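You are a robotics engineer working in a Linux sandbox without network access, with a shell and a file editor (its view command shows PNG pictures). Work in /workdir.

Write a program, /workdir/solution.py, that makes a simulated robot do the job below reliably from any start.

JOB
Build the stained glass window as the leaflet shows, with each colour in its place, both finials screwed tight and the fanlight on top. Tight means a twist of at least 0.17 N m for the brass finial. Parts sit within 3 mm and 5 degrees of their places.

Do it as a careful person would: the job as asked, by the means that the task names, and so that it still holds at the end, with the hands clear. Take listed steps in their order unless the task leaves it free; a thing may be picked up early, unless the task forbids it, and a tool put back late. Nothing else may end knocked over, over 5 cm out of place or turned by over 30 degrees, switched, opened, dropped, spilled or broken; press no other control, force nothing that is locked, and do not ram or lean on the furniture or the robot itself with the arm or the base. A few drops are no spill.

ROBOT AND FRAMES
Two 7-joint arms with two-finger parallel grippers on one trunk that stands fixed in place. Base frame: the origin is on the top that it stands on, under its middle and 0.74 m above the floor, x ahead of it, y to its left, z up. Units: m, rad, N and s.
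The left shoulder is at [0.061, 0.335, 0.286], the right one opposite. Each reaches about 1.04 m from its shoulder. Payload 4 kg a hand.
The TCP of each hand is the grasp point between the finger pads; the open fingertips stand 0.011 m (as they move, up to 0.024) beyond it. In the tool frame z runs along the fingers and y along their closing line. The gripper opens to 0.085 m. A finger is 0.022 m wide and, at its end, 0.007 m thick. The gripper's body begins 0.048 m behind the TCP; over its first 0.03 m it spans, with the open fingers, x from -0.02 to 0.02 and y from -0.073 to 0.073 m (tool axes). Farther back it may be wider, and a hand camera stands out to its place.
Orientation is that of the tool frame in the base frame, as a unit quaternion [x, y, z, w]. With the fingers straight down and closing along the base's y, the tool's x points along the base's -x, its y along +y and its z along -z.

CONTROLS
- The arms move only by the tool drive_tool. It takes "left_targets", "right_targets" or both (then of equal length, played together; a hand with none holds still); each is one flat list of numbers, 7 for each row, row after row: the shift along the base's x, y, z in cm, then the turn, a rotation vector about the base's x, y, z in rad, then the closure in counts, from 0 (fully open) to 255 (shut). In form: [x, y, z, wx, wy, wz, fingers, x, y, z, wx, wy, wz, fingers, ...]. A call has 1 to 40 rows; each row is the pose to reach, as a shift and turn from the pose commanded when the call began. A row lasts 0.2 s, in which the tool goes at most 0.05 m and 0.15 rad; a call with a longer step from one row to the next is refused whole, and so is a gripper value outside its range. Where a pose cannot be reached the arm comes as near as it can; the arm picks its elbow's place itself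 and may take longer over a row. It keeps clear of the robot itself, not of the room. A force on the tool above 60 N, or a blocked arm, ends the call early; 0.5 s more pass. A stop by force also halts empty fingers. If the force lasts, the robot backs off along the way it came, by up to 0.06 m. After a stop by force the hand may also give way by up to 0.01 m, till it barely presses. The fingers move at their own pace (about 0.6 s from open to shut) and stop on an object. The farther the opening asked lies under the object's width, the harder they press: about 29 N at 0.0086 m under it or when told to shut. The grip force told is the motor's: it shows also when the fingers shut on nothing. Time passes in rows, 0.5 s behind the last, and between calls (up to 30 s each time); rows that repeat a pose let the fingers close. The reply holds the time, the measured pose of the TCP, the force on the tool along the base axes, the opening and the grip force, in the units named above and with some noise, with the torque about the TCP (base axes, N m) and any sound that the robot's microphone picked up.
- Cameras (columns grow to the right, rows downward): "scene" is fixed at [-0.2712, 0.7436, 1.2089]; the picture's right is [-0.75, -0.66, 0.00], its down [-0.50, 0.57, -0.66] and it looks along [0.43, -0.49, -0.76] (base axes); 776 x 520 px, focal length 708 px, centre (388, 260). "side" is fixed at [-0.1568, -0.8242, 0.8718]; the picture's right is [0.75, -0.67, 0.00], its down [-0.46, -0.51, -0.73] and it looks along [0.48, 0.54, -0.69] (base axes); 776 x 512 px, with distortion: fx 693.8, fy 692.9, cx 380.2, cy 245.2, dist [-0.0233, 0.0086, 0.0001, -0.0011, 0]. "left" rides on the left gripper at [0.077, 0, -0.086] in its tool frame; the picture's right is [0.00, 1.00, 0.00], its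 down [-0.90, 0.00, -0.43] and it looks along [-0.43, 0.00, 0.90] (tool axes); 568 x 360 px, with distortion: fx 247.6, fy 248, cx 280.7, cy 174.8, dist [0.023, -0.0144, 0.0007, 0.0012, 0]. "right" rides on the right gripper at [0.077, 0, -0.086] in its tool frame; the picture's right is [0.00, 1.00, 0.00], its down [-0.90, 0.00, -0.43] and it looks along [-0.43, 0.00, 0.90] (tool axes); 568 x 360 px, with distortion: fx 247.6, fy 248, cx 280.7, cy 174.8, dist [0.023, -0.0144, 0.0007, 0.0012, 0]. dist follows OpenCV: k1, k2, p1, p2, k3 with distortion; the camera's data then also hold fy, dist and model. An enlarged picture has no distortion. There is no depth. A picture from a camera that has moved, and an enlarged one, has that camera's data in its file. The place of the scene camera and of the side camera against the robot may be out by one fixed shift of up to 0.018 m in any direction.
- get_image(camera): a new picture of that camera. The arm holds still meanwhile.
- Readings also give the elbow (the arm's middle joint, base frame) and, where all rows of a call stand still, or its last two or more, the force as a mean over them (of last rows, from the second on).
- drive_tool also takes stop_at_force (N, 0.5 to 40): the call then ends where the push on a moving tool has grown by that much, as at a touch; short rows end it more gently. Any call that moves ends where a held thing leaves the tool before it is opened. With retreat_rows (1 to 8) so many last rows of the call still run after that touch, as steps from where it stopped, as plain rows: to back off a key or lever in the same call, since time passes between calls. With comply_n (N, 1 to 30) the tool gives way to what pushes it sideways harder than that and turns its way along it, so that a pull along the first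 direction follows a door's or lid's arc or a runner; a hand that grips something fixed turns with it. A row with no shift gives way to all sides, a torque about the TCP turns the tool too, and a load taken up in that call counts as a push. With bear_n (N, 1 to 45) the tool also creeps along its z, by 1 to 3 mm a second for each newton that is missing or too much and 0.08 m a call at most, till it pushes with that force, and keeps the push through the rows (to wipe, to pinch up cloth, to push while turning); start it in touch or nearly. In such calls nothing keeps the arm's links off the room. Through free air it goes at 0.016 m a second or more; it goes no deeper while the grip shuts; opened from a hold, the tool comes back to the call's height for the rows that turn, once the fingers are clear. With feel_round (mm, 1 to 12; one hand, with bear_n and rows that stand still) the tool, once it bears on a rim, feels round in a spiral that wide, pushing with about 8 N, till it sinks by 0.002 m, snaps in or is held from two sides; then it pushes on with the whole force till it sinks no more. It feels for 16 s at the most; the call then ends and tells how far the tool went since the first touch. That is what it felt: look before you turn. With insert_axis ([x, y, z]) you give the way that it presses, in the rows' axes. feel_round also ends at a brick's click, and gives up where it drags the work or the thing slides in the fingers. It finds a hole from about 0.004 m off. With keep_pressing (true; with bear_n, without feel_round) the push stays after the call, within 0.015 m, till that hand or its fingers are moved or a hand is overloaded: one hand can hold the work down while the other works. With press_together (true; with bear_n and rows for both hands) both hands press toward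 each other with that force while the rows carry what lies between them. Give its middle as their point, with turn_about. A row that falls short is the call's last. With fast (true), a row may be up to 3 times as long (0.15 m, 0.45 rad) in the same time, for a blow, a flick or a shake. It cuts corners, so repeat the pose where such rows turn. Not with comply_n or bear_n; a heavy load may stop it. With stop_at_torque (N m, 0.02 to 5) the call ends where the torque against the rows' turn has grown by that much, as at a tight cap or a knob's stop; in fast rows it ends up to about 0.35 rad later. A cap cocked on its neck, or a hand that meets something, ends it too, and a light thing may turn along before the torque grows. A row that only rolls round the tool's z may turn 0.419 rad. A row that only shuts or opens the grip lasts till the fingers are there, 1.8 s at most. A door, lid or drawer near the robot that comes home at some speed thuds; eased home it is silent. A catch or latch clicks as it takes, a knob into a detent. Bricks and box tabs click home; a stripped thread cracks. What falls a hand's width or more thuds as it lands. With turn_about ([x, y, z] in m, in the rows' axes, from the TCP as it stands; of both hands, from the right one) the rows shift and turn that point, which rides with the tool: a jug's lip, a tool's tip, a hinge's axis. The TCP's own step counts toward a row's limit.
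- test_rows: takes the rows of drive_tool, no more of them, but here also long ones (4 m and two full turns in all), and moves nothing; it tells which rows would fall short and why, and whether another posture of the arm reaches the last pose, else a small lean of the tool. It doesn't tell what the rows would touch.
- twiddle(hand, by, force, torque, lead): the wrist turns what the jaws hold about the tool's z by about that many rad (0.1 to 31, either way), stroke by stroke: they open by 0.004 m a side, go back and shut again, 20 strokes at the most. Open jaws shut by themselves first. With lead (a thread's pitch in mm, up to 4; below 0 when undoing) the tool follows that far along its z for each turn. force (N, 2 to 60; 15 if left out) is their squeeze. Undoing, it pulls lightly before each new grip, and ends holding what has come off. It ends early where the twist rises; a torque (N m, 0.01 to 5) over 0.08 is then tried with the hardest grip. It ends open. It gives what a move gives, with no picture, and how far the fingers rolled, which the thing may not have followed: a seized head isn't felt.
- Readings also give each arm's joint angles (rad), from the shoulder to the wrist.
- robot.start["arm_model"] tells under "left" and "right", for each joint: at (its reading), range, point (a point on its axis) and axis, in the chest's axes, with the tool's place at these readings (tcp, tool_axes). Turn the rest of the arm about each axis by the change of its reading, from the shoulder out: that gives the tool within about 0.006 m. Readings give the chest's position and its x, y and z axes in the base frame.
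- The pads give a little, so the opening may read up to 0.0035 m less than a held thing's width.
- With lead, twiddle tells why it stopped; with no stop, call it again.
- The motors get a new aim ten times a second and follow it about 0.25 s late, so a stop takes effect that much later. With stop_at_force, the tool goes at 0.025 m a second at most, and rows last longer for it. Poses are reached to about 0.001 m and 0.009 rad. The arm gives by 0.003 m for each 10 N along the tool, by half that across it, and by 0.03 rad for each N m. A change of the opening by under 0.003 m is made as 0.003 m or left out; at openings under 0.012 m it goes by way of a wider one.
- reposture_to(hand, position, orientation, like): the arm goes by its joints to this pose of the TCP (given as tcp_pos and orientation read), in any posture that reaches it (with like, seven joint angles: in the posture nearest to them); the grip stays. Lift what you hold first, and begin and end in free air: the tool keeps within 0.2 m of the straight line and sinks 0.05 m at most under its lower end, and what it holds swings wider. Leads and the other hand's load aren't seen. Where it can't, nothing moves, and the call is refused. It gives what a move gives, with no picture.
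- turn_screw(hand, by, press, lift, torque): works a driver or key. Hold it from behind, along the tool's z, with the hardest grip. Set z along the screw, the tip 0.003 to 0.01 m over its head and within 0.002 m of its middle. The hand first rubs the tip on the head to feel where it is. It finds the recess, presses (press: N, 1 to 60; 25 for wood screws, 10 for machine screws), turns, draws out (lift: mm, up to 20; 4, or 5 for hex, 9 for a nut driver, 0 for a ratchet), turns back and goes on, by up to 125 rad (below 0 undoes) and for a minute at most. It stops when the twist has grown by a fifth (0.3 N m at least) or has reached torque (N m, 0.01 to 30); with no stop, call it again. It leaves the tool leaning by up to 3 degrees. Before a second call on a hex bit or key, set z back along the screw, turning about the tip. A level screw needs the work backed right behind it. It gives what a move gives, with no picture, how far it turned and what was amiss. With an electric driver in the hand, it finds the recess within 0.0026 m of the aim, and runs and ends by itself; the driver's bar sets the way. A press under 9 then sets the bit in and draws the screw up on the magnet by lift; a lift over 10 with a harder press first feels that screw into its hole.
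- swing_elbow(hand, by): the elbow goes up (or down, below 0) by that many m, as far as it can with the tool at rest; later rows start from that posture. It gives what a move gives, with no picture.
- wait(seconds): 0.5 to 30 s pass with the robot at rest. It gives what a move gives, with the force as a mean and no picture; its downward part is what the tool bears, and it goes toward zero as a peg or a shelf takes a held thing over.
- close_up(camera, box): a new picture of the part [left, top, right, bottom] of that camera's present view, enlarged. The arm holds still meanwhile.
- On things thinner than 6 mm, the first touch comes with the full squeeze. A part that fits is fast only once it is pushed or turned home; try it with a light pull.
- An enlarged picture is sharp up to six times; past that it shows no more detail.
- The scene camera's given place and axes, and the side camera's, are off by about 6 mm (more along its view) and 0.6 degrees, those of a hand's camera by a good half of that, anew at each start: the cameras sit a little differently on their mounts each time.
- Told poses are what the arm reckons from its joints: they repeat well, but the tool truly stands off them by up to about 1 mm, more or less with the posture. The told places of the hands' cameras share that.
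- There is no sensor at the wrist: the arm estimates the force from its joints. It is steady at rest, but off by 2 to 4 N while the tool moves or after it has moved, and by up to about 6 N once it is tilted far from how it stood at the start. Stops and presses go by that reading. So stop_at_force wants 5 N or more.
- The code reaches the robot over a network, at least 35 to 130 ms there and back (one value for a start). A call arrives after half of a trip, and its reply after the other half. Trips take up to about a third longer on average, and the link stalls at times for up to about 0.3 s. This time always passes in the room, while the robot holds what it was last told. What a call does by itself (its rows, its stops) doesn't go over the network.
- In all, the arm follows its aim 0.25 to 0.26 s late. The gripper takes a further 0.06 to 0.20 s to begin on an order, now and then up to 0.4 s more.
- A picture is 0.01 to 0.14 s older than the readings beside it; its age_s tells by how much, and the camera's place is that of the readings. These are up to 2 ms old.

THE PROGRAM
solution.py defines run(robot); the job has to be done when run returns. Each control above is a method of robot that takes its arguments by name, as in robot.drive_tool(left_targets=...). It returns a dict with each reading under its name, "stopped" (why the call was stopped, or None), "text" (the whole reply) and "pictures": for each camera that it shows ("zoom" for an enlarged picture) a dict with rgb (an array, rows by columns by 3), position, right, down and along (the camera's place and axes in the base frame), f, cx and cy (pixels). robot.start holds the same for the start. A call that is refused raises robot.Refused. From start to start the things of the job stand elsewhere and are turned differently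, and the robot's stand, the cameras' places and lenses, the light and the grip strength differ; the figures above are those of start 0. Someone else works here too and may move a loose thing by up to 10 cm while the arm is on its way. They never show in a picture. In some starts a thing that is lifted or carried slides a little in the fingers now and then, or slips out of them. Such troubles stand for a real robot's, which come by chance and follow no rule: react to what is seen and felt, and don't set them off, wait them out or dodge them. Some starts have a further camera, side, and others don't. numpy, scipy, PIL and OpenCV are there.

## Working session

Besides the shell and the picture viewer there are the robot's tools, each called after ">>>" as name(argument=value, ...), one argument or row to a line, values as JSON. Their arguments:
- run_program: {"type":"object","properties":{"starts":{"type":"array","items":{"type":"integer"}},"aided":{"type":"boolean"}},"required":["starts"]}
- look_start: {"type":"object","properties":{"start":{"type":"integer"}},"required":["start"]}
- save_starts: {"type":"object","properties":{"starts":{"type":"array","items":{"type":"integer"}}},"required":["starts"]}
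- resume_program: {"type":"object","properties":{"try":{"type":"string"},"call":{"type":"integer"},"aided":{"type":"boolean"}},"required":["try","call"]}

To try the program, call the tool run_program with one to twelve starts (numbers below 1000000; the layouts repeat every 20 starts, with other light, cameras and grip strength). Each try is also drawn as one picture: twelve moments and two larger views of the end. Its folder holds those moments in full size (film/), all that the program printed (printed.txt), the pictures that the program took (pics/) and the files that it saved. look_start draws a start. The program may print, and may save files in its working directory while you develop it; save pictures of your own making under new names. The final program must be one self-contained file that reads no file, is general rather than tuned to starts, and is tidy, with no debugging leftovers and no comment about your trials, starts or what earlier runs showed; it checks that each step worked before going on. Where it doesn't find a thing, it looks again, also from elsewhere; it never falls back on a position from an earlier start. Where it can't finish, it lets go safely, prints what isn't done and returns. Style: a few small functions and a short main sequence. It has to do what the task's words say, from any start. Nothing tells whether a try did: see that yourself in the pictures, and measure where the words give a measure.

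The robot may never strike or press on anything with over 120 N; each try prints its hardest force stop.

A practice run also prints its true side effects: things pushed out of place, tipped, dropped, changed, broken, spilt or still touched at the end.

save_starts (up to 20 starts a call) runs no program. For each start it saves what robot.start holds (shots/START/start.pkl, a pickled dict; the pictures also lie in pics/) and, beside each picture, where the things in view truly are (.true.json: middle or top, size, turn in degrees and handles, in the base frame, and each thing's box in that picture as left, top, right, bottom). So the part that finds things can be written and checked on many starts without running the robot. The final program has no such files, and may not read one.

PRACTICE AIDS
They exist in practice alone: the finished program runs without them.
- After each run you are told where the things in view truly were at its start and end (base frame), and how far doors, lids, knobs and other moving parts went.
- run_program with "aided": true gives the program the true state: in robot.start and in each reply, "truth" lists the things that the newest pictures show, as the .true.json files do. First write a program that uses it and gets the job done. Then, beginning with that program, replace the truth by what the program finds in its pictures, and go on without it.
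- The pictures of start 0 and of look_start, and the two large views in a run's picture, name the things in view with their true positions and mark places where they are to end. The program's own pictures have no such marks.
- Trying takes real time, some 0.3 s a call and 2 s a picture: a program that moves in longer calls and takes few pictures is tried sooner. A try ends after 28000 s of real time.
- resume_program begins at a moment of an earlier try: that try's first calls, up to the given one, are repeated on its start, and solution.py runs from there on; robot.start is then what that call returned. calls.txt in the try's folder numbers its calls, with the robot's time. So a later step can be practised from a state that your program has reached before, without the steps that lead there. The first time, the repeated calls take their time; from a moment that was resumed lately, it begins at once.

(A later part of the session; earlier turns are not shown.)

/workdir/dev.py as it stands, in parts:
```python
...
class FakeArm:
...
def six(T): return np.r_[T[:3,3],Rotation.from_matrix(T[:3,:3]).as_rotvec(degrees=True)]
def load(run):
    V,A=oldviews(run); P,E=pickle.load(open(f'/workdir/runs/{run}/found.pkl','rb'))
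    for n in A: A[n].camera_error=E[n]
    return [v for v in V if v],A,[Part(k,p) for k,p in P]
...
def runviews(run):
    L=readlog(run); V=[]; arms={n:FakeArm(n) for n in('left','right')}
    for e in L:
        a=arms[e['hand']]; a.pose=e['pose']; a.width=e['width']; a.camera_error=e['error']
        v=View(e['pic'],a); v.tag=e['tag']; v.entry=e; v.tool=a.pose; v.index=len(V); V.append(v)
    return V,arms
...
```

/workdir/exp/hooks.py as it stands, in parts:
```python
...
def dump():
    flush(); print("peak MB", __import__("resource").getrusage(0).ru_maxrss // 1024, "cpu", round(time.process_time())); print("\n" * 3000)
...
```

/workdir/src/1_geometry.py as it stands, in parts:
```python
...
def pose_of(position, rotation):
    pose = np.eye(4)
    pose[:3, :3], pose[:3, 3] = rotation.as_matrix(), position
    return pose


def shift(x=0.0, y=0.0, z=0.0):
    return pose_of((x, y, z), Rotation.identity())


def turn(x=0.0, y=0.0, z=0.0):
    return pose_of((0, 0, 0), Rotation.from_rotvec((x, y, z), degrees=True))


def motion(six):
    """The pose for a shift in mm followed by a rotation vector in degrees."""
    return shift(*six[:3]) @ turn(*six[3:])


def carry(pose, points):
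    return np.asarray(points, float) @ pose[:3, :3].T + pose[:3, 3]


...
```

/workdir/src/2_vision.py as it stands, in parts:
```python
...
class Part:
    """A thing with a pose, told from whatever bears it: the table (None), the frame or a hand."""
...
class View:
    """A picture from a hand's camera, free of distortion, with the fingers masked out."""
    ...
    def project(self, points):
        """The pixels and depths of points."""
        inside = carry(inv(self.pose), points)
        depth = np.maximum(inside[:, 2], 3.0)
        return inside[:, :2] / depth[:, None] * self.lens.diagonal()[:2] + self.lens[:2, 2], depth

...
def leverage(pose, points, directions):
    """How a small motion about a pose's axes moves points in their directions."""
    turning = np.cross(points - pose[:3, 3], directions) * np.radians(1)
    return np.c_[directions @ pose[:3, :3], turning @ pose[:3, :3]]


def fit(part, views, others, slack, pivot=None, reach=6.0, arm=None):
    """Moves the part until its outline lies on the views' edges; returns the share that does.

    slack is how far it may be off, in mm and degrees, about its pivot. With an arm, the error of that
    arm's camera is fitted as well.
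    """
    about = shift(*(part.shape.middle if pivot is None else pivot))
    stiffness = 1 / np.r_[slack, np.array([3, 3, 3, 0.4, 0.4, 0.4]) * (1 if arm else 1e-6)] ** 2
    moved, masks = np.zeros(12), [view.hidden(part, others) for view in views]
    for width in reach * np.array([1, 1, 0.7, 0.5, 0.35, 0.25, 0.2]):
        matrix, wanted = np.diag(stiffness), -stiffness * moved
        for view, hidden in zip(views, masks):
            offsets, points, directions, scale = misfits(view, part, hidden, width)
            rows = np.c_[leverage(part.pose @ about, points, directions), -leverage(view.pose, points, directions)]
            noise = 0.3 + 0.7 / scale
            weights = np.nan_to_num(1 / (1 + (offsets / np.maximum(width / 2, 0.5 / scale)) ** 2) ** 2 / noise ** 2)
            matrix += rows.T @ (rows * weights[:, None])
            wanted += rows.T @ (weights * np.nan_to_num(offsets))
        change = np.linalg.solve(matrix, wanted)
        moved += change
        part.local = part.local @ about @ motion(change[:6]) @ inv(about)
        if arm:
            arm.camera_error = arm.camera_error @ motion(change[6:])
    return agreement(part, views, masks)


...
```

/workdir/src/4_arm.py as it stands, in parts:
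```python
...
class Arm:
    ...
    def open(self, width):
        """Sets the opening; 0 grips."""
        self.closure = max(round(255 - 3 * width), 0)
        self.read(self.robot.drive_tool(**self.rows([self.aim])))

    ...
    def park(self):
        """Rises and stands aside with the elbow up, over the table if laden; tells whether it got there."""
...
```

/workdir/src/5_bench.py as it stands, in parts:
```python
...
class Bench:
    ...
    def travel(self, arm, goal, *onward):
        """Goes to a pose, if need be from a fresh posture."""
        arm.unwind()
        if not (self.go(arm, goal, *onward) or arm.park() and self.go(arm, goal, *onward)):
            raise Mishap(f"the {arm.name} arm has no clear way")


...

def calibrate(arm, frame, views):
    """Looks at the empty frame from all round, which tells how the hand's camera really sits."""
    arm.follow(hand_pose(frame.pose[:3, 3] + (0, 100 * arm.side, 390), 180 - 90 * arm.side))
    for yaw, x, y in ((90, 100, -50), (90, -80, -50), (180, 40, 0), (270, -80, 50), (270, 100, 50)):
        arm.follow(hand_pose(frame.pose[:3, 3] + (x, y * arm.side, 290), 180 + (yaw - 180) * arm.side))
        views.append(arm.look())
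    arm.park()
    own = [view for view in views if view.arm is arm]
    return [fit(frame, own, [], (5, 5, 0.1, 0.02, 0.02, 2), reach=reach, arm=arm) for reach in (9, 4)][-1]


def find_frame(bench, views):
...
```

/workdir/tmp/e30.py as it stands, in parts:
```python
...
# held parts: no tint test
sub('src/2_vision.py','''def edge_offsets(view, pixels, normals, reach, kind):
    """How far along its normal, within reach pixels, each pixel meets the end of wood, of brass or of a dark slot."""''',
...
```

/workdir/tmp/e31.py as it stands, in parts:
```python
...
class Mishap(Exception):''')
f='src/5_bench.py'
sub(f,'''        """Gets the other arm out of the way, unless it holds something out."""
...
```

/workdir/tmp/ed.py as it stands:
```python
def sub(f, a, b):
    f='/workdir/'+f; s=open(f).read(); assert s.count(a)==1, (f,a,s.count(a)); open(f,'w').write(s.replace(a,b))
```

View /workdir/tmp/a.png

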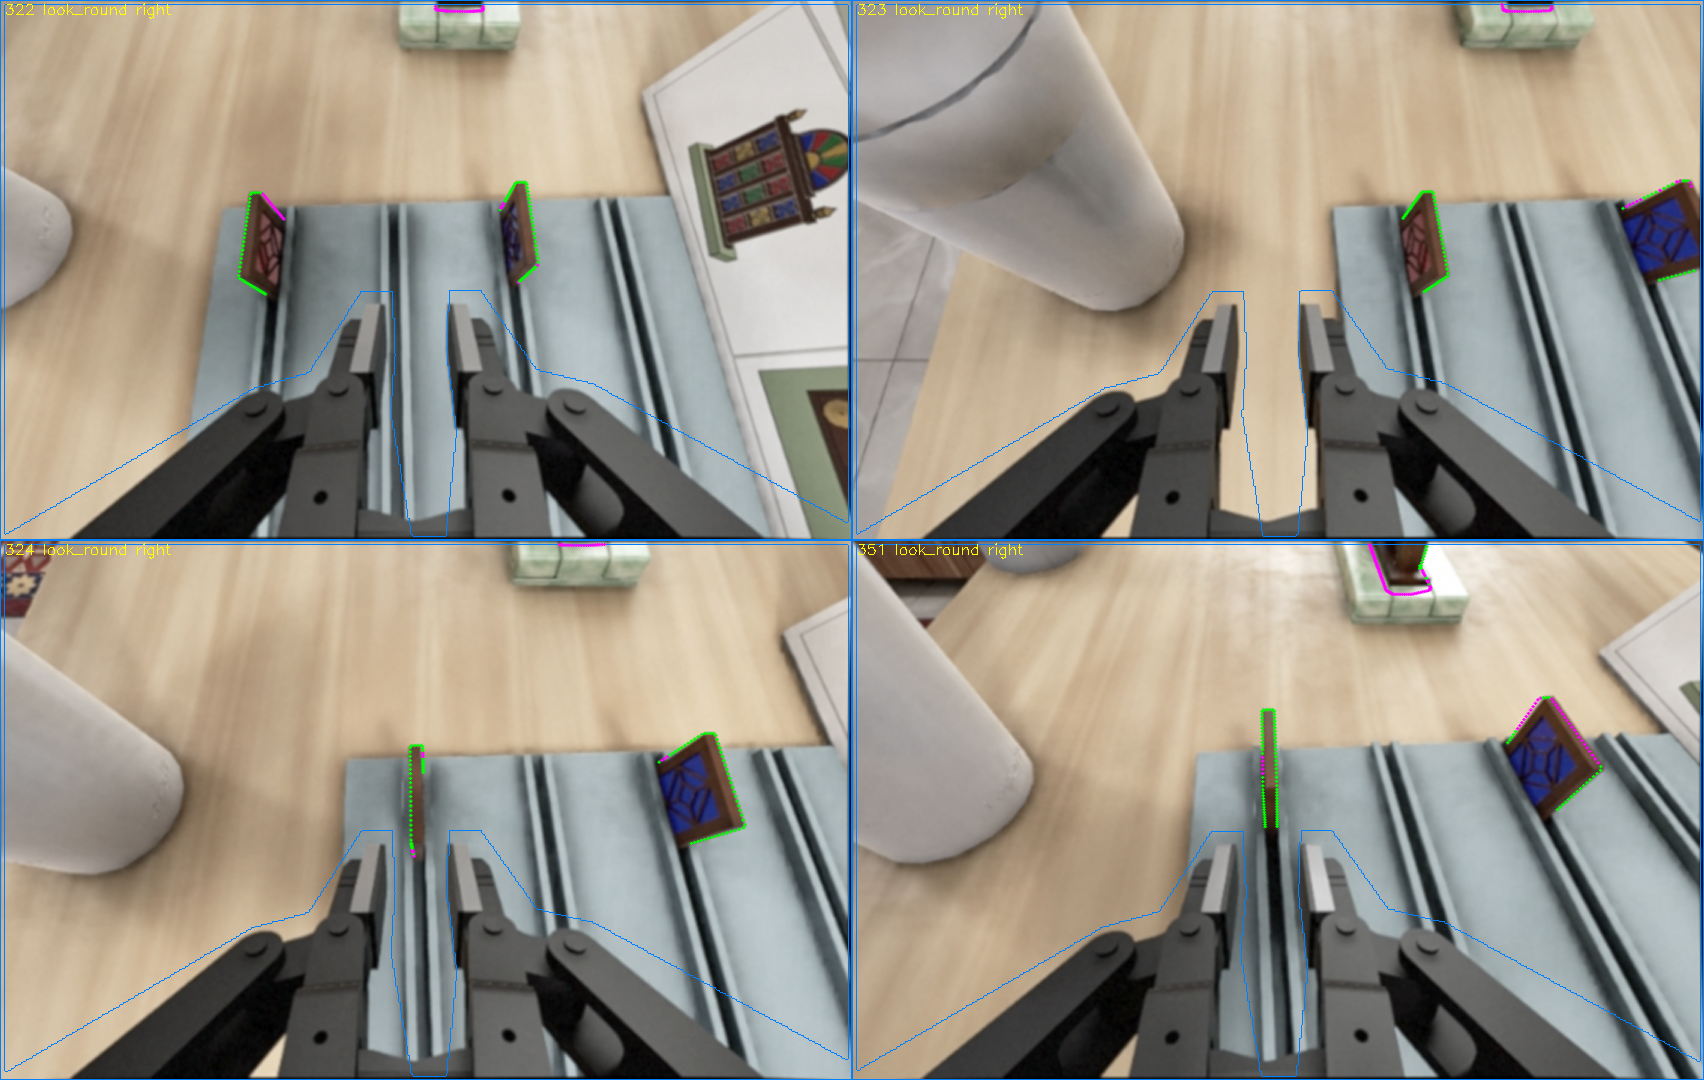

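```bash
cd /workdir && ls runs/027_start56 runs/027_start56/film; tail -12 runs/027_start56/calls.txt; sed -n '350,360p' runs/027_start56/printed.txt | cut -c1-200
```

```text
runs/027_start56:
calls.txt
film
film.png
log.pks
pics
printed.txt
solution.py

runs/027_start56/film:
00_0s.png
01_50s.png
02_105s.png
03_182s.png
04_286s.png
05_458s.png
06_719s.png
07_941s.png
08_1166s.png
09_1365s.png
10_1680s.png
11_2053s.png
1744 2039.5 s test_rows
1745 2040.0 s test_rows
1746 2040.2 s test_rows
1747 2041.7 s drive_tool
1748 2041.8 s test_rows
1749 2042.7 s drive_tool
1750 2044.4 s drive_tool
1751 2046.7 s drive_tool
1752 2048.4 s drive_tool
1753 2049.2 s drive_tool
1754 2052.5 s drive_tool
1755 2053.4 s drive_tool
#1743 t=2038 inspected red pane q 0.73 moved [-0.1  0.1 -0.1] turned 1 0 up [-0.02 -0.01  1.  ]  pics 343 351
#1744 t=2038     unreachable: right hand would fall short: row 7, 9, 10, 11, 12, 13, 26 (row 7: joint 4 at its end (1 is at the shoulder); s
#1745 t=2038     unreachable: right hand would fall short: row 7, 9, 10, 11, 12, 13 (row 7: joint 4 at its end (1 is at the shoulder); short
#1746 t=2038 pick right red pane [ 253. -343.   33.] build approach [ 0.   -0.7  -0.71] cam [-0.    0.71 -0.7 ] goal [380.  51. 130.]
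the fingers missed the red pane
ENOUGH
real 2381
peak MB 264 cpu 331
```

View /workdir/runs/027_start56/film.png

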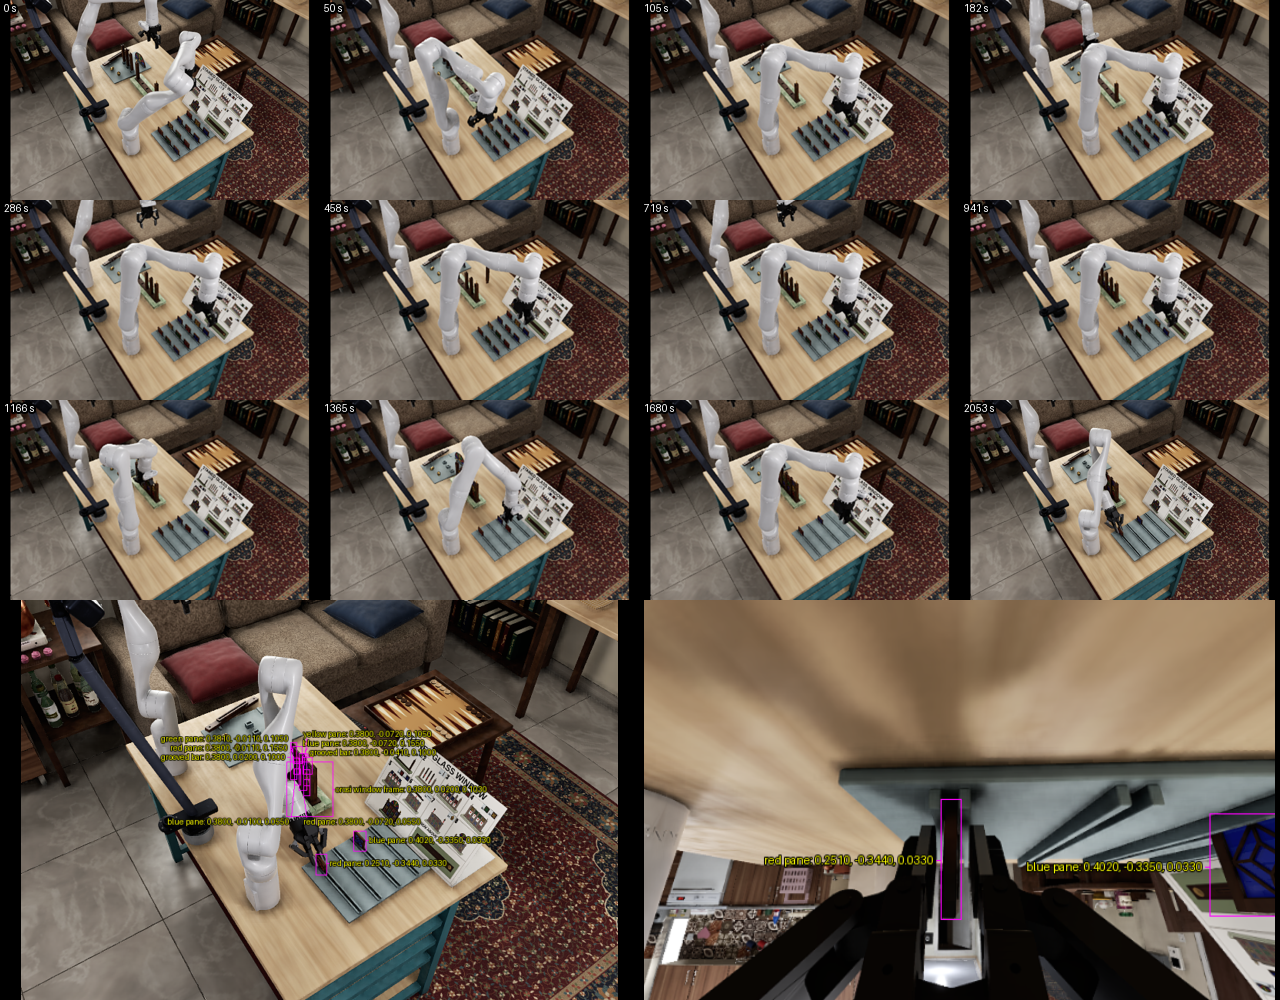

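```bash
cd /workdir && ls runs | tr '\n' ' '; cat > tmp/t41.py <<'E'
import sys
from dev import *
def first(run,n=28):
    f=open(run+'/log.pks','rb'); L=[]
    for _ in range(n+12):
        try: L.append(pickle.load(f))
        except Exception: break
    V=[]; arms={n:FakeArm(n) for n in('left','right')}
    for e in L:
        a=arms[e['hand']]; a.pose=e['pose']; a.width=e['width']; a.camera_error=e['error']
        v=View(e['pic'],a); v.tag=e['tag']; v.entry=e; v.tool=a.pose; v.index=len(V); V.append(v)
    return V,arms
def finger_shift(views):
    v=views[0]; w=v.entry['width']
    ground=np.max([u.rgb.mean(2) for u in views],axis=0); ground=np.minimum(ground/np.median(ground),0.8)
    pts=np.mgrid[0:1,25:75:0.5,-8:12:1.].reshape(3,-1).T+(11,0,0)
    S=np.arange(-8,8,.1); c=[]
    def val(p): return cv2.remap(np.float32(ground),np.float32(v.project(carry(v.tool,p))[0])[None],None,cv2.INTER_LINEAR)
    for s in S: c.append(np.abs(val(pts+(0,s,0))-val(pts*(1,-1,1)+(0,s,0))).mean())
    c=np.array(c); return S[c.argmin()],c.min(),ground
if __name__=='__main__':
  ims=[]
  for run in sorted(glob.glob('/workdir/runs/02[1-7]_*')):
    if not glob.glob(run+'/log.pks'): continue
    V,A=first(run); out=[]
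    cal=[l for l in open(run+'/printed.txt') if 'calibrated' in l][:2]
    if len(cal)<2: continue
    for (n,a),l in zip(A.items(),cal):
        own=[v for v in V if v.arm is a and v.tag in('sweep','calibrate')][:14]
        a.camera_error=motion([float(x) for x in l.split('[')[1].split(']')[0].split()])
        s,c,g=finger_shift(own); out.append('%s %.1f (%.3f) %s'%(n,s,c,six(a.camera_error)))
    print(run[-14:],*out)
  cv2.imwrite('/workdir/tmp/a.png',g*300)
E
./py tmp/t41.py
```

```text
002_start0 003_start0 004_start0 005_start0 006_start0 007_start0 008_start0 009_start0 010_start0 011_start0 011_start1 011_start2 011_start3 011_start4 011_start5 011_start6 011_start7 011_start8 011_start9 012_start2 012_start7 013_start10 013_start13 013_start16 013_start19 013_start2 013_start7 014_start13 014_start19 014_start2 015_start1 016_start0 016_start11 016_start12 016_start14 016_start15 016_start17 016_start3 016_start4 016_start5 016_start6 016_start8 016_start9 017_start1 017_start2 017_start4 017_start5 017_start7 017_start8 018_start1 018_start11 018_start2 018_start4 018_start5 018_start8 019_start4 020_start1 020_start2 020_start4 020_start5 020_start7 020_start8 021_start0 021_start11 021_start3 021_start5 021_start7 021_start9 022_start5 023_start2 023_start4 023_start5 023_start6 023_start7 023_start8 024_start2 024_start29 024_start31 024_start4 024_start6 024_start8 025_start30 025_start32 025_start34 025_start35 025_start37 025_start38 026_start0 026_start38 027_start41 027_start47 027_start51 027_start53 027_start56 027_start59 uns/021_start0 left -0.0 (0.006) [ 0.93  1.01  2.12 -0.02 -0.01  0.06] right -0.4 (0.004) [-1.2  -2.77 -1.13  0.05 -0.21  0.1 ]
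ns/021_start11 left -0.1 (0.007) [-0.5  -1.81 -1.1  -0.07  0.08  0.18] right 0.5 (0.010) [1.88 0.44 1.05 0.07 0.12 0.06]
uns/021_start3 left -0.1 (0.005) [ 0.36 -1.   -1.95  0.17 -0.34  0.02] right -0.0 (0.007) [-1.77  1.63 -0.73  0.16  0.04  0.19]
uns/021_start5 left -0.6 (0.007) [ 0.26  1.78  3.58 -0.3   0.17  0.35] right -0.1 (0.006) [-0.93 -0.37 -5.01 -0.26 -0.49  0.2 ]
uns/021_start7 left 0.5 (0.014) [-1.2  -1.47  0.01 -0.07 -0.36  0.35] right 0.7 (0.008) [ 2.58  0.8   3.34  0.53 -0.19  0.  ]
uns/021_start9 left 0.2 (0.006) [ 0.68  1.36 -0.6   0.    0.17 -0.21] right 0.6 (0.006) [ 0.53  2.07 -3.07  0.23  0.05 -0.17]
uns/023_start2 left -0.5 (0.010) [-2.67 -3.03 -0.35  0.03 -0.28 -0.16] right 0.8 (0.007) [ 0.1  -0.34  7.17  0.14 -0.11 -0.1 ]
uns/023_start4 left -1.6 (0.012) [ 0.28 -0.42  0.25  0.22  0.46  0.54] right -0.5 (0.010) [-0.89  4.74  3.6  -0.37 -0.03  0.2 ]
uns/023_start5 left -0.3 (0.006) [ 0.65  2.08  3.65 -0.23  0.09  0.39] right -0.6 (0.007) [-1.13 -0.29 -4.98 -0.24 -0.49  0.23]
uns/023_start6 left -0.2 (0.005) [-1.65 -0.55  2.15 -0.07  0.23  0.12] right -0.1 (0.006) [-1.97  1.62 -5.91  0.24 -0.18  0.29]
uns/023_start7 left 0.5 (0.011) [-1.13 -1.06 -0.13  0.01 -0.37  0.36] right 0.5 (0.011) [ 2.73  0.43  3.76  0.5  -0.22  0.07]
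uns/023_start8 left 0.6 (0.011) [ 3.   -0.24 -3.65  0.15  0.02 -0.04] right 0.1 (0.010) [ 0.39  1.43 -6.15 -0.3  -0.15 -0.18]
uns/024_start2 left -0.4 (0.009) [-2.55 -2.91 -0.41  0.03 -0.28 -0.21] right 0.9 (0.006) [ 0.31 -0.16  7.07  0.11 -0.18 -0.07]
ns/024_start29 left 0.8 (0.007) [ 1.89  3.33  3.51 -0.03 -0.24 -0.65] right -0.0 (0.007) [-1.85 -1.27 -3.55 -0.18 -0.06  0.28]
ns/024_start31 left -0.2 (0.004) [-0.64  1.41 -2.08 -0.07  0.13  0.19] right -0.4 (0.009) [ 1.3   4.39  7.51  0.2  -0.04 -0.21]
uns/024_start4 left -2.1 (0.014) [-0.31 -0.28  0.13  0.23  0.52  0.57] right -0.1 (0.007) [-0.31  5.02  3.44 -0.33 -0.11  0.22]
uns/024_start6 left 0.2 (0.005) [-1.13 -0.49  2.35 -0.04  0.17  0.13] right -0.5 (0.006) [-2.11  1.52 -5.99  0.2  -0.14  0.29]
uns/024_start8 left 1.3 (0.013) [ 3.85 -1.11 -3.7   0.   -0.07 -0.19] right -0.1 (0.014) [ 0.12  2.07 -6.52 -0.2  -0.12 -0.18]
ns/025_start30 left -1.2 (0.006) [-0.3  -0.3  -2.08 -0.03 -0.27  0.12] right -0.4 (0.007) [ 0.55 -3.7   0.46 -0.02  0.21  0.04]
ns/025_start32 left -0.8 (0.007) [ 0.14 -2.76  5.88 -0.18 -0.21  0.41] right 0.9 (0.006) [-0.75  1.78 -1.01 -0.3  -0.21 -0.11]
ns/025_start34 left -0.5 (0.008) [-2.07  0.13 -2.37  0.01  0.3   0.02] right 0.5 (0.006) [-0.11 -1.89  0.59  0.11  0.   -0.15]
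ns/025_start35 left 0.5 (0.005) [ 0.01 -0.94 -0.34  0.14  0.13 -0.02] right -0.9 (0.009) [-2.52  0.15  4.96 -0.28 -0.24  0.34]
ns/025_start37 left 0.1 (0.007) [-1.92  2.64 -0.34  0.13  0.02  0.03] right 0.2 (0.006) [ 0.25 -0.32 -3.93 -0.24  0.26 -0.26]
ns/025_start38 left 0.4 (0.005) [-0.69  1.33 -5.01  0.11  0.22 -0.03] right 0.5 (0.021) [ 5.32 -3.25 -3.73 -0.26  0.43 -0.07]
uns/026_start0 left -0.3 (0.005) [0.57 1.41 2.   0.04 0.02 0.04] right -0.4 (0.004) [-1.12 -2.98 -1.01  0.01 -0.23  0.14]
ns/026_start38 left 0.6 (0.005) [-0.56  1.51 -5.13  0.13  0.21 -0.02] right 0.7 (0.022) [ 5.47 -3.35 -3.57 -0.28  0.44 -0.06]
ns/027_start41 left -0.2 (0.006) [-0.61  0.15  0.61 -0.05  0.06  0.02] right -0.0 (0.008) [ 0.11 -3.76 -3.65  0.13 -0.22 -0.04]
ns/027_start47 left -0.0 (0.007) [ 1.42  0.18 -1.82  0.23  0.01 -0.4 ] right 0.4 (0.012) [-3.1   1.9  -0.43  0.1  -0.06  0.  ]
ns/027_start51 left 0.2 (0.007) [ 1.85 -3.21 -5.36 -0.27 -0.44 -0.03] right 0.8 (0.006) [ 1.53  1.35  1.24 -0.08 -0.25 -0.22]
ns/027_start53 left -0.4 (0.008) [0.2  0.82 2.13 0.47 0.28 0.14] right 0.9 (0.011) [ 2.49 -1.35  0.97 -0.11  0.23 -0.19]
ns/027_start56 left 0.8 (0.012) [-0.91  3.06  2.23 -0.03  0.02 -0.5 ] right -1.4 (0.013) [-1.46 -1.38 -6.16 -0.1   0.7   0.52]
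ns/027_start59 left -0.8 (0.004) [-0.63 -2.38  2.62 -0.02 -0.07  0.29] right 0.2 (0.011) [ 2.69  0.67  1.81  0.29 -0.09 -0.1 ][ WARN:0@11.677] global loadsave.cpp:1063 imwrite_ Unsupported depth image for selected encoder is fallbacked to CV_8U.
```

```bash
cd /workdir && cp -r src old/src_v5 && cat tmp/ed.py && PYTHONPATH=tmp python3 - <<'E'
from ed import sub
sub('src/2_vision.py','''    arm's camera is fitted as well.
    """
    about = shift(*(part.shape.middle if pivot is None else pivot))
    stiffness = 1 / np.r_[slack, np.array([3, 3, 3, 0.4, 0.4, 0.4]) * (1 if arm else 1e-6)] ** 2
''','''    arm's camera is fitted as well, such that it stays lined up with the fingertips.
    """
    about, tips = shift(*(part.shape.middle if pivot is None else pivot)), shift(0, 22, 108)
    stiffness = 1 / np.r_[slack, np.array([0.02, 3, 3, 0.4, 0.4, 0.4]) * (1 if arm else 1e-6)] ** 2
''')
sub('src/2_vision.py','-leverage(view.pose, points, directions)]','-leverage(view.pose @ tips, points, directions)]')
sub('src/2_vision.py','arm.camera_error @ motion(change[6:])','arm.camera_error @ tips @ motion(change[6:]) @ inv(tips)')
sub('src/5_bench.py','''def calibrate(arm, frame, views):''','''def line_up(arm, views):
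    """Shifts a hand's camera sideways until its open fingers show as each other's mirror image."""
    def shade(points):
        return cv2.remap(ground, np.float32(views[-1].project(carry(arm.pose, points))[0])[None], None, cv2.INTER_LINEAR)

    ground = np.max([view.rgb.mean(2, dtype=np.float32) for view in views], axis=0)
    ground, spots = np.minimum(ground, 0.8 * np.median(ground)), np.mgrid[11:12, 25:75:0.5, -8:12].reshape(3, -1).T
    off = min(np.arange(-10, 10, 0.1), key=lambda y: np.abs(shade(spots + (0, y, 0)) - shade(spots * (1, -1, 1) + (0, y, 0))).mean())
    arm.camera_error = arm.camera_error @ shift(x=-off)


def calibrate(arm, frame, views):''')
sub('src/5_bench.py','''    arm.park()
    own = [view for view in views if view.arm is arm]
''','''    own = [view for view in views if view.arm is arm]
    line_up(arm, own)
    arm.park()
''')
E
cat > tmp/t42.py <<'E'
import sys
sys.path.insert(0,'/workdir/tmp')
from dev import *
from t41 import first,finger_shift
from multiprocessing import Pool
def one(run):
    V,A=first(run); out=[]
    cal=[l for l in open(run+'/printed.txt') if 'calibrated' in l][:2]
    if len(cal)<2: return ''
    F=[];O=[]
    for (n,a),l in zip(A.items(),cal):
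        own=[v for v in V if v.arm is a and v.tag in('sweep','calibrate')][:14]
        old=[float(x) for x in l.split('[')[2].split(']')[0].split()]
        fr=Part('frame',motion(old)); a.camera_error=np.eye(4); a.pose=own[-1].tool
        line_up(a,own)
        q=[fit(fr, own, [], (5, 5, 0.1, 0.02, 0.02, 2), reach=reach, arm=a) for reach in (9, 4)][-1]
        s,c,g=finger_shift(own); out.append('%s q %s->%.2f fing %.1f %s'%(n,l.split()[4],q,s,six(a.camera_error))); F.append(six(fr.pose)[:2]); O.append(np.array(old[:2]))
    return ' '.join([run[-11:],*out,'L-R old %s new %s'%(O[0]-O[1],F[0]-F[1])])
R=[r for r in sorted(glob.glob('/workdir/runs/02[4-7]_*')) if glob.glob(r+'/log.pks')]
with Pool(4) as p:
    for l in p.map(one,R): print(l)
E
nproc; ./py tmp/t42.py
```

```text
def sub(f, a, b):
    f='/workdir/'+f; s=open(f).read(); assert s.count(a)==1, (f,a,s.count(a)); open(f,'w').write(s.replace(a,b))
2
/024_start2 left q 0.85->0.85 fing -0.2 [-2.3  -2.95 -0.4   0.02 -0.32 -0.21] right q 0.84->0.85 fing 0.9 [ 0.29 -0.08  7.    0.12 -0.17 -0.07] L-R old [0.28 0.65] new [0.3  0.63]
024_start29 left q 0.85->0.85 fing 0.8 [ 1.89  3.33  3.49 -0.03 -0.24 -0.65] right q 0.87->0.87 fing -0.0 [-1.75 -1.28 -3.56 -0.18 -0.07  0.28] L-R old [-0.73  1.52] new [-0.71  1.56]
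024_start31 left q 0.85->0.85 fing -0.3 [-0.81  1.48 -2.13 -0.06  0.15  0.19] right q 0.88->0.88 fing -0.0 [ 1.83  4.53  7.45  0.22 -0.11 -0.22] L-R old [0.41 0.42] new [0.45 0.43]
/024_start4 left q 0.86->0.86 fing -0.8 [ 1.47 -0.62  0.4   0.2   0.29  0.55] right q 0.86->0.86 fing 0.2 [ 0.2   5.11  3.4  -0.32 -0.18  0.21] L-R old [ 0.57 -0.21] new [ 0.76 -0.21]
/024_start6 left q 0.88->0.88 fing 0.9 [-0.28 -0.44  2.41 -0.03  0.06  0.12] right q 0.86->0.86 fing -0.1 [-1.46  1.39 -5.89  0.18 -0.23  0.29] L-R old [-2.03  0.52] new [-1.96  0.51]
/024_start8 left q 0.87->0.87 fing 0.9 [ 3.33 -1.11 -3.71 -0.01  0.   -0.18] right q 0.85->0.85 fing 0.2 [ 0.45  2.21 -6.69 -0.19 -0.17 -0.18] L-R old [ 0.15 -0.01] new [ 0.13 -0.02]
025_start30 left q 0.85->0.85 fing -0.8 [ 0.3  -0.44 -1.97 -0.05 -0.35  0.12] right q 0.87->0.86 fing -0.6 [ 0.25 -3.68  0.43 -0.02  0.25  0.04] L-R old [ 0.37 -0.05] new [ 0.33 -0.07]
025_start32 left q 0.86->0.86 fing -0.7 [ 0.28 -2.79  5.87 -0.19 -0.23  0.41] right q 0.87->0.87 fing 0.2 [-1.68  1.9  -1.01 -0.28 -0.08 -0.11] L-R old [ 0.24 -0.01] new [ 0.16 -0.03]
025_start34 left q 0.87->0.86 fing 0.6 [-0.64 -0.06 -2.3  -0.02  0.11  0.  ] right q 0.88->0.88 fing 0.6 [-0.05 -1.87  0.6   0.11 -0.01 -0.15] L-R old [-1.   -0.52] new [-0.92 -0.47]
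025_start35 left q 0.84->0.84 fing -0.2 [-0.98 -0.74 -0.4   0.16  0.26 -0.03] right q 0.87->0.87 fing -1.0 [-2.65  0.14  4.94 -0.28 -0.23  0.34] L-R old [0.78 1.47] new [0.74 1.47]
025_start37 left q 0.84->0.84 fing 0.7 [-1.13  2.5  -0.37  0.1  -0.09  0.04] right q 0.87->0.87 fing 0.1 [ 0.07 -0.33 -3.94 -0.24  0.28 -0.26] L-R old [0.32 0.06] new [0.35 0.07]
025_start38 left q 0.84->0.84 fing 0.3 [-0.85  1.34 -5.02  0.11  0.24 -0.02] right q 0.86->0.86 fing 0.1 [ 4.85 -3.27 -3.72 -0.27  0.49 -0.06] L-R old [-0.24 -0.37] new [-0.23 -0.34]
/026_start0 left q 0.87->0.87 fing -0.0 [ 0.96  1.34  2.03  0.03 -0.03  0.04] right q 0.87->0.87 fing -0.2 [-0.84 -2.97 -1.02  0.02 -0.27  0.13] L-R old [-1.12  1.4 ] new [-1.1   1.41]
026_start38 left q 0.84->0.84 fing 0.5 [-0.75  1.51 -5.14  0.13  0.24 -0.02] right q 0.87->0.87 fing 0.2 [ 4.78 -3.4  -3.57 -0.29  0.54 -0.05] L-R old [-0.49 -0.44] new [-0.52 -0.42]
027_start41 left q 0.86->0.87 fing 0.2 [-0.09  0.23  0.58 -0.04 -0.01  0.01] right q 0.84->0.84 fing 0.2 [ 0.35 -3.74 -3.68  0.14 -0.25 -0.04] L-R old [0.41 0.02] new [ 0.45 -0.04]
027_start47 left q 0.85->0.85 fing 0.4 [ 1.94  0.36 -1.94  0.25 -0.06 -0.41] right q 0.85->0.85 fing 0.5 [-3.09  1.9  -0.41  0.11 -0.06 -0.  ] L-R old [-0.79 -1.37] new [-0.75 -1.4 ]
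027_start51 left q 0.85->0.85 fing -0.9 [ 0.39 -3.14 -5.4  -0.27 -0.25 -0.01] right q 0.86->0.86 fing -0.1 [ 0.27  1.36  1.28 -0.07 -0.08 -0.2 ] L-R old [0.77 0.11] new [0.68 0.11]
027_start53 left q 0.85->0.85 fing 0.7 [1.65 1.12 2.06 0.51 0.1  0.12] right q 0.85->0.85 fing 1.2 [ 2.88 -1.36  0.99 -0.11  0.18 -0.2 ] L-R old [-0.44 -1.18] new [-0.32 -1.1 ]
027_start56 left q 0.86->0.86 fing 1.0 [-0.67  3.01  2.24 -0.03 -0.01 -0.5 ] right q 0.8->0.78 fing 0.6 [ 1.41 -0.63 -6.1  -0.01  0.31  0.57] L-R old [1.3 1.6] new [1.51 1.7 ]
027_start59 left q 0.86->0.87 fing -1.0 [-0.9  -2.31  2.54 -0.01 -0.04  0.29] right q 0.84->0.83 fing -0.2 [ 2.21  0.72  1.72  0.3  -0.02 -0.1 ] L-R old [1.45 0.56] new [1.42 0.54]
```

```bash
cd /workdir && PYTHONPATH=tmp python3 - <<'E'
from ed import sub
sub('src/2_vision.py','np.array([0.02, 3, 3, 0.4, 0.4, 0.4])','np.array([0.001, 3, 3, 0.4, 0.4, 0.4])')
sub('src/5_bench.py','''    line_up(arm, own)
    arm.park()
    return [fit(frame, own, [], (5, 5, 0.1, 0.02, 0.02, 2), reach=reach, arm=arm) for reach in (9, 4)][-1]
''','''    for reach in (9, 5, 4):
        line_up(arm, own)
        quality = fit(frame, own, [], (5, 5, 0.1, 0.02, 0.02, 2), reach=reach, arm=arm)
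    arm.park()
    return quality
''')
sub('tmp/t42.py','''        line_up(a,own)
        q=[fit(fr, own, [], (5, 5, 0.1, 0.02, 0.02, 2), reach=reach, arm=a) for reach in (9, 4)][-1]
''','''        for reach in (9,5,4):
            line_up(a,own)
            q=fit(fr, own, [], (5, 5, 0.1, 0.02, 0.02, 2), reach=reach, arm=a)
        CAL[run,n]=a.camera_error
''')
sub('tmp/t42.py',"    return ' '.join([","    return CAL,' '.join([")
sub('tmp/t42.py',"    if len(cal)<2: return ''","    CAL={}\n    if len(cal)<2: return CAL,''")
sub('tmp/t42.py',"    for l in p.map(one,R): print(l)","    C={}\n    for c,l in p.map(one,R): print(l); C.update(c)\npickle.dump(C,open('/workdir/tmp/cal.pkl','wb'))")
E
sed -i 's/Pool(4)/Pool(2)/' tmp/t42.py; ./py tmp/t42.py
```

```text
/024_start2 left q 0.85->0.85 fing -0.3 [-2.42 -2.92 -0.43  0.02 -0.3  -0.21] right q 0.84->0.84 fing 0.9 [ 0.29 -0.06  6.99  0.12 -0.17 -0.07] L-R old [0.28 0.65] new [0.29 0.63]
024_start29 left q 0.85->0.84 fing 0.5 [ 1.35  3.46  3.48 -0.01 -0.16 -0.66] right q 0.87->0.87 fing 0.1 [-1.62 -1.27 -3.56 -0.18 -0.09  0.27] L-R old [-0.73  1.52] new [-0.72  1.58]
024_start31 left q 0.85->0.85 fing -0.2 [-0.68  1.46 -2.14 -0.07  0.14  0.19] right q 0.88->0.88 fing -0.3 [ 1.43  4.45  7.45  0.2  -0.06 -0.21] L-R old [0.41 0.42] new [0.43 0.43]
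/024_start4 left q 0.86->0.85 fing -0.6 [ 1.76 -0.67  0.46  0.19  0.25  0.54] right q 0.86->0.86 fing 0.4 [ 0.47  5.18  3.37 -0.32 -0.22  0.2 ] L-R old [ 0.57 -0.21] new [ 0.82 -0.21]
/024_start6 left q 0.88->0.88 fing 0.9 [-0.25 -0.43  2.41 -0.03  0.05  0.12] right q 0.86->0.86 fing -0.0 [-1.32  1.34 -5.86  0.17 -0.25  0.29] L-R old [-2.03  0.52] new [-1.95  0.52]
/024_start8 left q 0.87->0.87 fing 0.9 [ 3.32 -1.12 -3.71 -0.01  0.   -0.18] right q 0.85->0.85 fing 0.1 [ 0.32  2.22 -6.72 -0.19 -0.15 -0.19] L-R old [ 0.15 -0.01] new [ 0.12 -0.02]
025_start30 left q 0.85->0.85 fing -0.7 [ 0.44 -0.46 -1.97 -0.05 -0.37  0.12] right q 0.87->0.86 fing -0.6 [ 0.25 -3.67  0.41 -0.02  0.25  0.04] L-R old [ 0.37 -0.05] new [ 0.34 -0.08]
025_start32 left q 0.86->0.86 fing -0.6 [ 0.42 -2.8   5.88 -0.19 -0.24  0.41] right q 0.87->0.87 fing 0.2 [-1.69  1.91 -1.03 -0.27 -0.08 -0.11] L-R old [ 0.24 -0.01] new [ 0.17 -0.04]
025_start34 left q 0.87->0.86 fing 0.6 [-0.6  -0.05 -2.31 -0.02  0.11  0.  ] right q 0.88->0.88 fing 0.5 [-0.18 -1.88  0.6   0.11  0.01 -0.15] L-R old [-1.   -0.52] new [-0.92 -0.46]
025_start35 left q 0.84->0.84 fing -0.3 [-1.13 -0.68 -0.43  0.17  0.28 -0.03] right q 0.87->0.86 fing -0.7 [-2.25  0.18  4.94 -0.27 -0.28  0.34] L-R old [0.78 1.47] new [0.76 1.45]
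025_start37 left q 0.84->0.84 fing 0.8 [-0.98  2.5  -0.38  0.1  -0.11  0.04] right q 0.87->0.87 fing -0.0 [-0.07 -0.34 -3.96 -0.24  0.3  -0.25] L-R old [0.32 0.06] new [0.35 0.07]
025_start38 left q 0.84->0.84 fing 0.2 [-0.98  1.36 -5.03  0.11  0.25 -0.01] right q 0.86->0.86 fing 0.3 [ 5.1  -3.25 -3.72 -0.26  0.46 -0.07] L-R old [-0.24 -0.37] new [-0.22 -0.34]
/026_start0 left q 0.87->0.87 fing -0.0 [ 0.97  1.35  2.02  0.03 -0.03  0.04] right q 0.87->0.87 fing -0.1 [-0.7  -2.96 -1.03  0.02 -0.29  0.13] L-R old [-1.12  1.4 ] new [-1.09  1.41]
026_start38 left q 0.84->0.84 fing 0.4 [-0.89  1.53 -5.17  0.13  0.25 -0.01] right q 0.87->0.87 fing 0.4 [ 5.03 -3.38 -3.59 -0.29  0.5  -0.06] L-R old [-0.49 -0.44] new [-0.51 -0.41]
027_start41 left q 0.86->0.87 fing 0.2 [-0.07  0.26  0.56 -0.04 -0.01  0.01] right q 0.84->0.84 fing 0.3 [ 0.49 -3.72 -3.7   0.14 -0.27 -0.05] L-R old [0.41 0.02] new [ 0.47 -0.07]
027_start47 left q 0.85->0.85 fing 0.2 [ 1.69  0.26 -1.83  0.24 -0.03 -0.4 ] right q 0.85->0.84 fing 0.6 [-2.96  1.89 -0.38  0.11 -0.08 -0.01] L-R old [-0.79 -1.37] new [-0.75 -1.4 ]
027_start51 left q 0.85->0.85 fing -0.8 [ 0.5  -3.13 -5.44 -0.27 -0.26 -0.01] right q 0.86->0.86 fing -0.2 [ 0.13  1.36  1.28 -0.07 -0.05 -0.2 ] L-R old [0.77 0.11] new [0.68 0.12]
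027_start53 left q 0.85->0.85 fing 0.7 [1.67 1.12 2.08 0.51 0.09 0.12] right q 0.85->0.85 fing 1.0 [ 2.62 -1.33  0.94 -0.11  0.21 -0.2 ] L-R old [-0.44 -1.18] new [-0.32 -1.12]
027_start56 left q 0.86->0.86 fing 0.8 [-0.93  3.04  2.26 -0.03  0.02 -0.49] right q 0.8->0.76 fing 0.9 [ 1.79 -0.37 -6.34  0.01  0.27  0.56] L-R old [1.3 1.6] new [1.57 1.75]
027_start59 left q 0.86->0.87 fing -0.8 [-0.65 -2.34  2.56 -0.02 -0.07  0.29] right q 0.84->0.83 fing -0.3 [ 2.06  0.75  1.68  0.3   0.   -0.1 ] L-R old [1.45 0.56] new [1.44 0.54]
```

```bash
cd /workdir && cat > tmp/t43.py <<'E'
import sys
from dev import *
V,A=runviews(sys.argv[1])
for n,a in A.items():
    for tag in ('sweep','calibrate','look_round','lower_in','is_filled'):
        M=np.array([six(inv(v.tool)@v.told) for v in V if v.arm is a and v.tag==tag])
        if len(M): print(n,tag,len(M),M.mean(0),'sd',M.std(0),'max',np.abs(M-np.median(M,0)).max(0))
s=pickle.load(open('/workdir/shots/0/start.pkl','rb'))
for n in('left','right'):
    p=s['pictures'][n]; T=pose_of(1000*np.array(s[n+'_tcp_pos']),Rotation.from_quat(s[n+'_orientation']))
    C=pose_of(1000*np.array(p['position']),Rotation.from_matrix(np.array([p[k] for k in('right','down','along')]).T)); print(n,six(inv(T)@C),(inv(T)@C))
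E
./py tmp/t43.py 027_start59; ./py tmp/t43.py 027_start56 | head -10
```

```text
left sweep 27 [ 76.63  -0.4  -85.65 -19.94 -20.01  88.32] sd [0.33 0.31 0.27 0.06 0.1  0.07] max [1.11 0.89 0.73 0.18 0.29 0.27]
left calibrate 5 [ 76.89  -0.14 -85.54 -20.03 -19.93  88.34] sd [0.21 0.19 0.19 0.07 0.09 0.04] max [0.34 0.45 0.37 0.11 0.19 0.06]
left look_round 36 [ 76.76  -0.05 -85.68 -19.97 -20.    88.34] sd [0.27 0.43 0.26 0.08 0.09 0.08] max [0.57 0.86 0.91 0.24 0.18 0.15]
left lower_in 6 [ 76.87  -0.39 -85.55 -20.   -20.05  88.31] sd [0.47 0.3  0.15 0.07 0.07 0.02] max [1.05 0.59 0.26 0.14 0.15 0.06]
left is_filled 6 [ 76.61  -0.41 -85.44 -19.97 -19.99  88.34] sd [0.21 0.16 0.15 0.05 0.03 0.03] max [0.47 0.31 0.33 0.07 0.08 0.04]
right sweep 27 [ 76.58  -0.13 -85.62 -20.   -19.95  88.31] sd [0.17 0.21 0.29 0.05 0.05 0.04] max [0.33 0.48 0.86 0.11 0.16 0.1 ]
right calibrate 5 [ 76.69  -0.15 -85.57 -19.97 -19.93  88.35] sd [0.3  0.35 0.32 0.07 0.1  0.04] max [0.44 0.56 0.57 0.14 0.21 0.08]
right look_round 51 [ 76.87   0.13 -85.61 -19.95 -20.02  88.3 ] sd [0.23 0.28 0.32 0.1  0.09 0.05] max [0.66 0.81 1.61 0.37 0.24 0.14]
right lower_in 14 [ 76.87   0.01 -85.48 -19.97 -19.99  88.31] sd [0.35 0.26 0.23 0.06 0.12 0.05] max [0.62 0.82 0.62 0.13 0.27 0.1 ]
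right is_filled 13 [ 76.75   0.01 -85.47 -20.   -19.96  88.32] sd [0.23 0.24 0.18 0.04 0.07 0.05] max [0.54 0.58 0.39 0.08 0.16 0.11]
left [ 76.4    0.2  -85.7  -19.94 -19.95  88.4 ] [[ -0.    -0.9   -0.43  76.4 ]
 [  1.    -0.    -0.     0.2 ]
 [  0.    -0.43   0.9  -85.7 ]
 [  0.     0.     0.     1.  ]]
right [ 76.87  -0.48 -85.55 -20.02 -19.96  88.28] [[  0.    -0.9   -0.43  76.87]
 [  1.     0.     0.    -0.48]
 [ -0.    -0.43   0.9  -85.55]
 [  0.     0.     0.     1.  ]]
left sweep 108 [ 76.4    0.3  -85.66 -19.97 -20.06  88.4 ] sd [0.23 0.26 0.22 0.07 0.07 0.05] max [0.75 1.03 0.62 0.2  0.23 0.14]
left calibrate 5 [ 76.69  -0.05 -85.5  -19.94 -20.02  88.41] sd [0.44 0.52 0.17 0.11 0.12 0.02] max [0.88 0.94 0.28 0.27 0.18 0.04]
left look_round 15 [ 76.57   0.23 -85.6  -19.94 -20.05  88.39] sd [0.19 0.31 0.14 0.05 0.1  0.04] max [0.32 0.63 0.31 0.1  0.22 0.09]
left lower_in 3 [ 76.48   0.31 -85.8  -19.94 -20.08  88.36] sd [0.03 0.15 0.08 0.06 0.06 0.08] max [0.06 0.28 0.12 0.09 0.12 0.15]
left is_filled 3 [ 76.67   0.28 -85.67 -19.99 -20.09  88.42] sd [0.13 0.18 0.25 0.04 0.02 0.03] max [0.22 0.35 0.39 0.07 0.03 0.05]
right sweep 108 [ 76.48   0.22 -85.46 -20.   -19.9   88.41] sd [0.2  0.22 0.18 0.08 0.06 0.06] max [1.11 0.64 0.59 0.36 0.17 0.17]
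right calibrate 5 [ 76.76  -0.14 -85.47 -20.   -19.99  88.41] sd [0.29 0.13 0.24 0.05 0.15 0.04] max [0.5  0.26 0.39 0.11 0.28 0.07]
right look_round 78 [ 76.84  -0.02 -85.55 -19.96 -20.02  88.4 ] sd [0.45 0.26 0.21 0.06 0.1  0.06] max [1.42 0.7  0.47 0.16 0.25 0.14]
right lower_in 17 [ 77.    -0.18 -85.4  -19.97 -20.07  88.43] sd [0.39 0.23 0.16 0.06 0.12 0.09] max [0.81 0.51 0.3  0.14 0.27 0.23]
right is_filled 10 [ 76.88  -0.1  -85.36 -19.99 -20.03  88.39] sd [0.14 0.26 0.2  0.03 0.06 0.05] max [0.3  0.37 0.49 0.07 0.09 0.12]
```

```bash
cd /workdir && cat > tmp/t44.py <<'E'
from dev import *
for run in sorted(glob.glob('/workdir/runs/02[57]_*')):
    f=open(run+'/log.pks','rb'); M={'left':[],'right':[]}
    for _ in range(100):
        e=pickle.load(f); p=e['pic']
        C=pose_of(1000*np.array(p['position']),Rotation.from_matrix(np.array([p[k] for k in('right','down','along')]).T))
        M[e['hand']].append(six(inv(shift(77,0,-86)@turn(y=-25.5)@turn(z=90))@inv(e['pose'])@C))
    print(run[-11:],*[np.mean(M[n],0) for n in M],p['f'],p.get('age_s'))
print(p.keys())
E
./py tmp/t44.py
```

```text
025_start30 [-0.28  0.35  0.41  0.01  0.03 -0.07] [ 0.06 -0.09  0.47  0.01  0.02 -0.07] 247.6 0.034
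025_start32 [-0.4   0.14  0.48 -0.03 -0.04  0.01] [ 0.13 -0.04  0.65 -0.02 -0.03  0.02] 247.6 0.02
025_start34 [ 0.22 -0.1   0.4   0.01 -0.03 -0.02] [-0.1  -0.    0.65  0.02 -0.01 -0.03] 247.6 0.022
025_start35 [-0.18  0.31  0.57  0.05  0.08 -0.06] [ 0.07 -0.17  0.55  0.05  0.05 -0.04] 247.6 0.051
025_start37 [0.17 0.35 0.64 0.03 0.05 0.05] [-0.13 -0.16  0.59  0.02  0.01  0.04] 247.6 0.023
025_start38 [0.24 0.13 0.46 0.   0.02 0.01] [-0.09 -0.04  0.47  0.    0.01 -0.03] 247.6 0.031
027_start41 [ 0.05  0.39  0.56  0.08  0.04 -0.  ] [-0.05  0.03  0.54  0.01  0.01 -0.05] 247.6 0.088
027_start47 [ 0.25  0.01  0.35  0.05 -0.1   0.08] [ 0.09  0.05  0.53  0.   -0.04  0.11] 247.6 0.024
027_start51 [-0.27 -0.    0.29  0.07 -0.02  0.09] [-0.05  0.03  0.56 -0.   -0.03  0.08] 247.6 0.116
027_start53 [ 0.35  0.04  0.55 -0.07 -0.03  0.01] [ 0.07 -0.07  0.75  0.03  0.01 -0.01] 247.6 0.02
027_start56 [ 0.2   0.28  0.56 -0.01 -0.06  0.01] [0.07 0.05 0.65 0.04 0.02 0.04] 247.6 0.027
027_start59 [-0.36  0.09  0.46  0.02 -0.02 -0.06] [-0.02  0.02  0.53  0.01  0.02 -0.07] 247.6 0.052
dict_keys(['position', 'right', 'down', 'along', 'f', 'cx', 'cy', 'fy', 'dist', 'model', 'age_s', 'rgb'])
```

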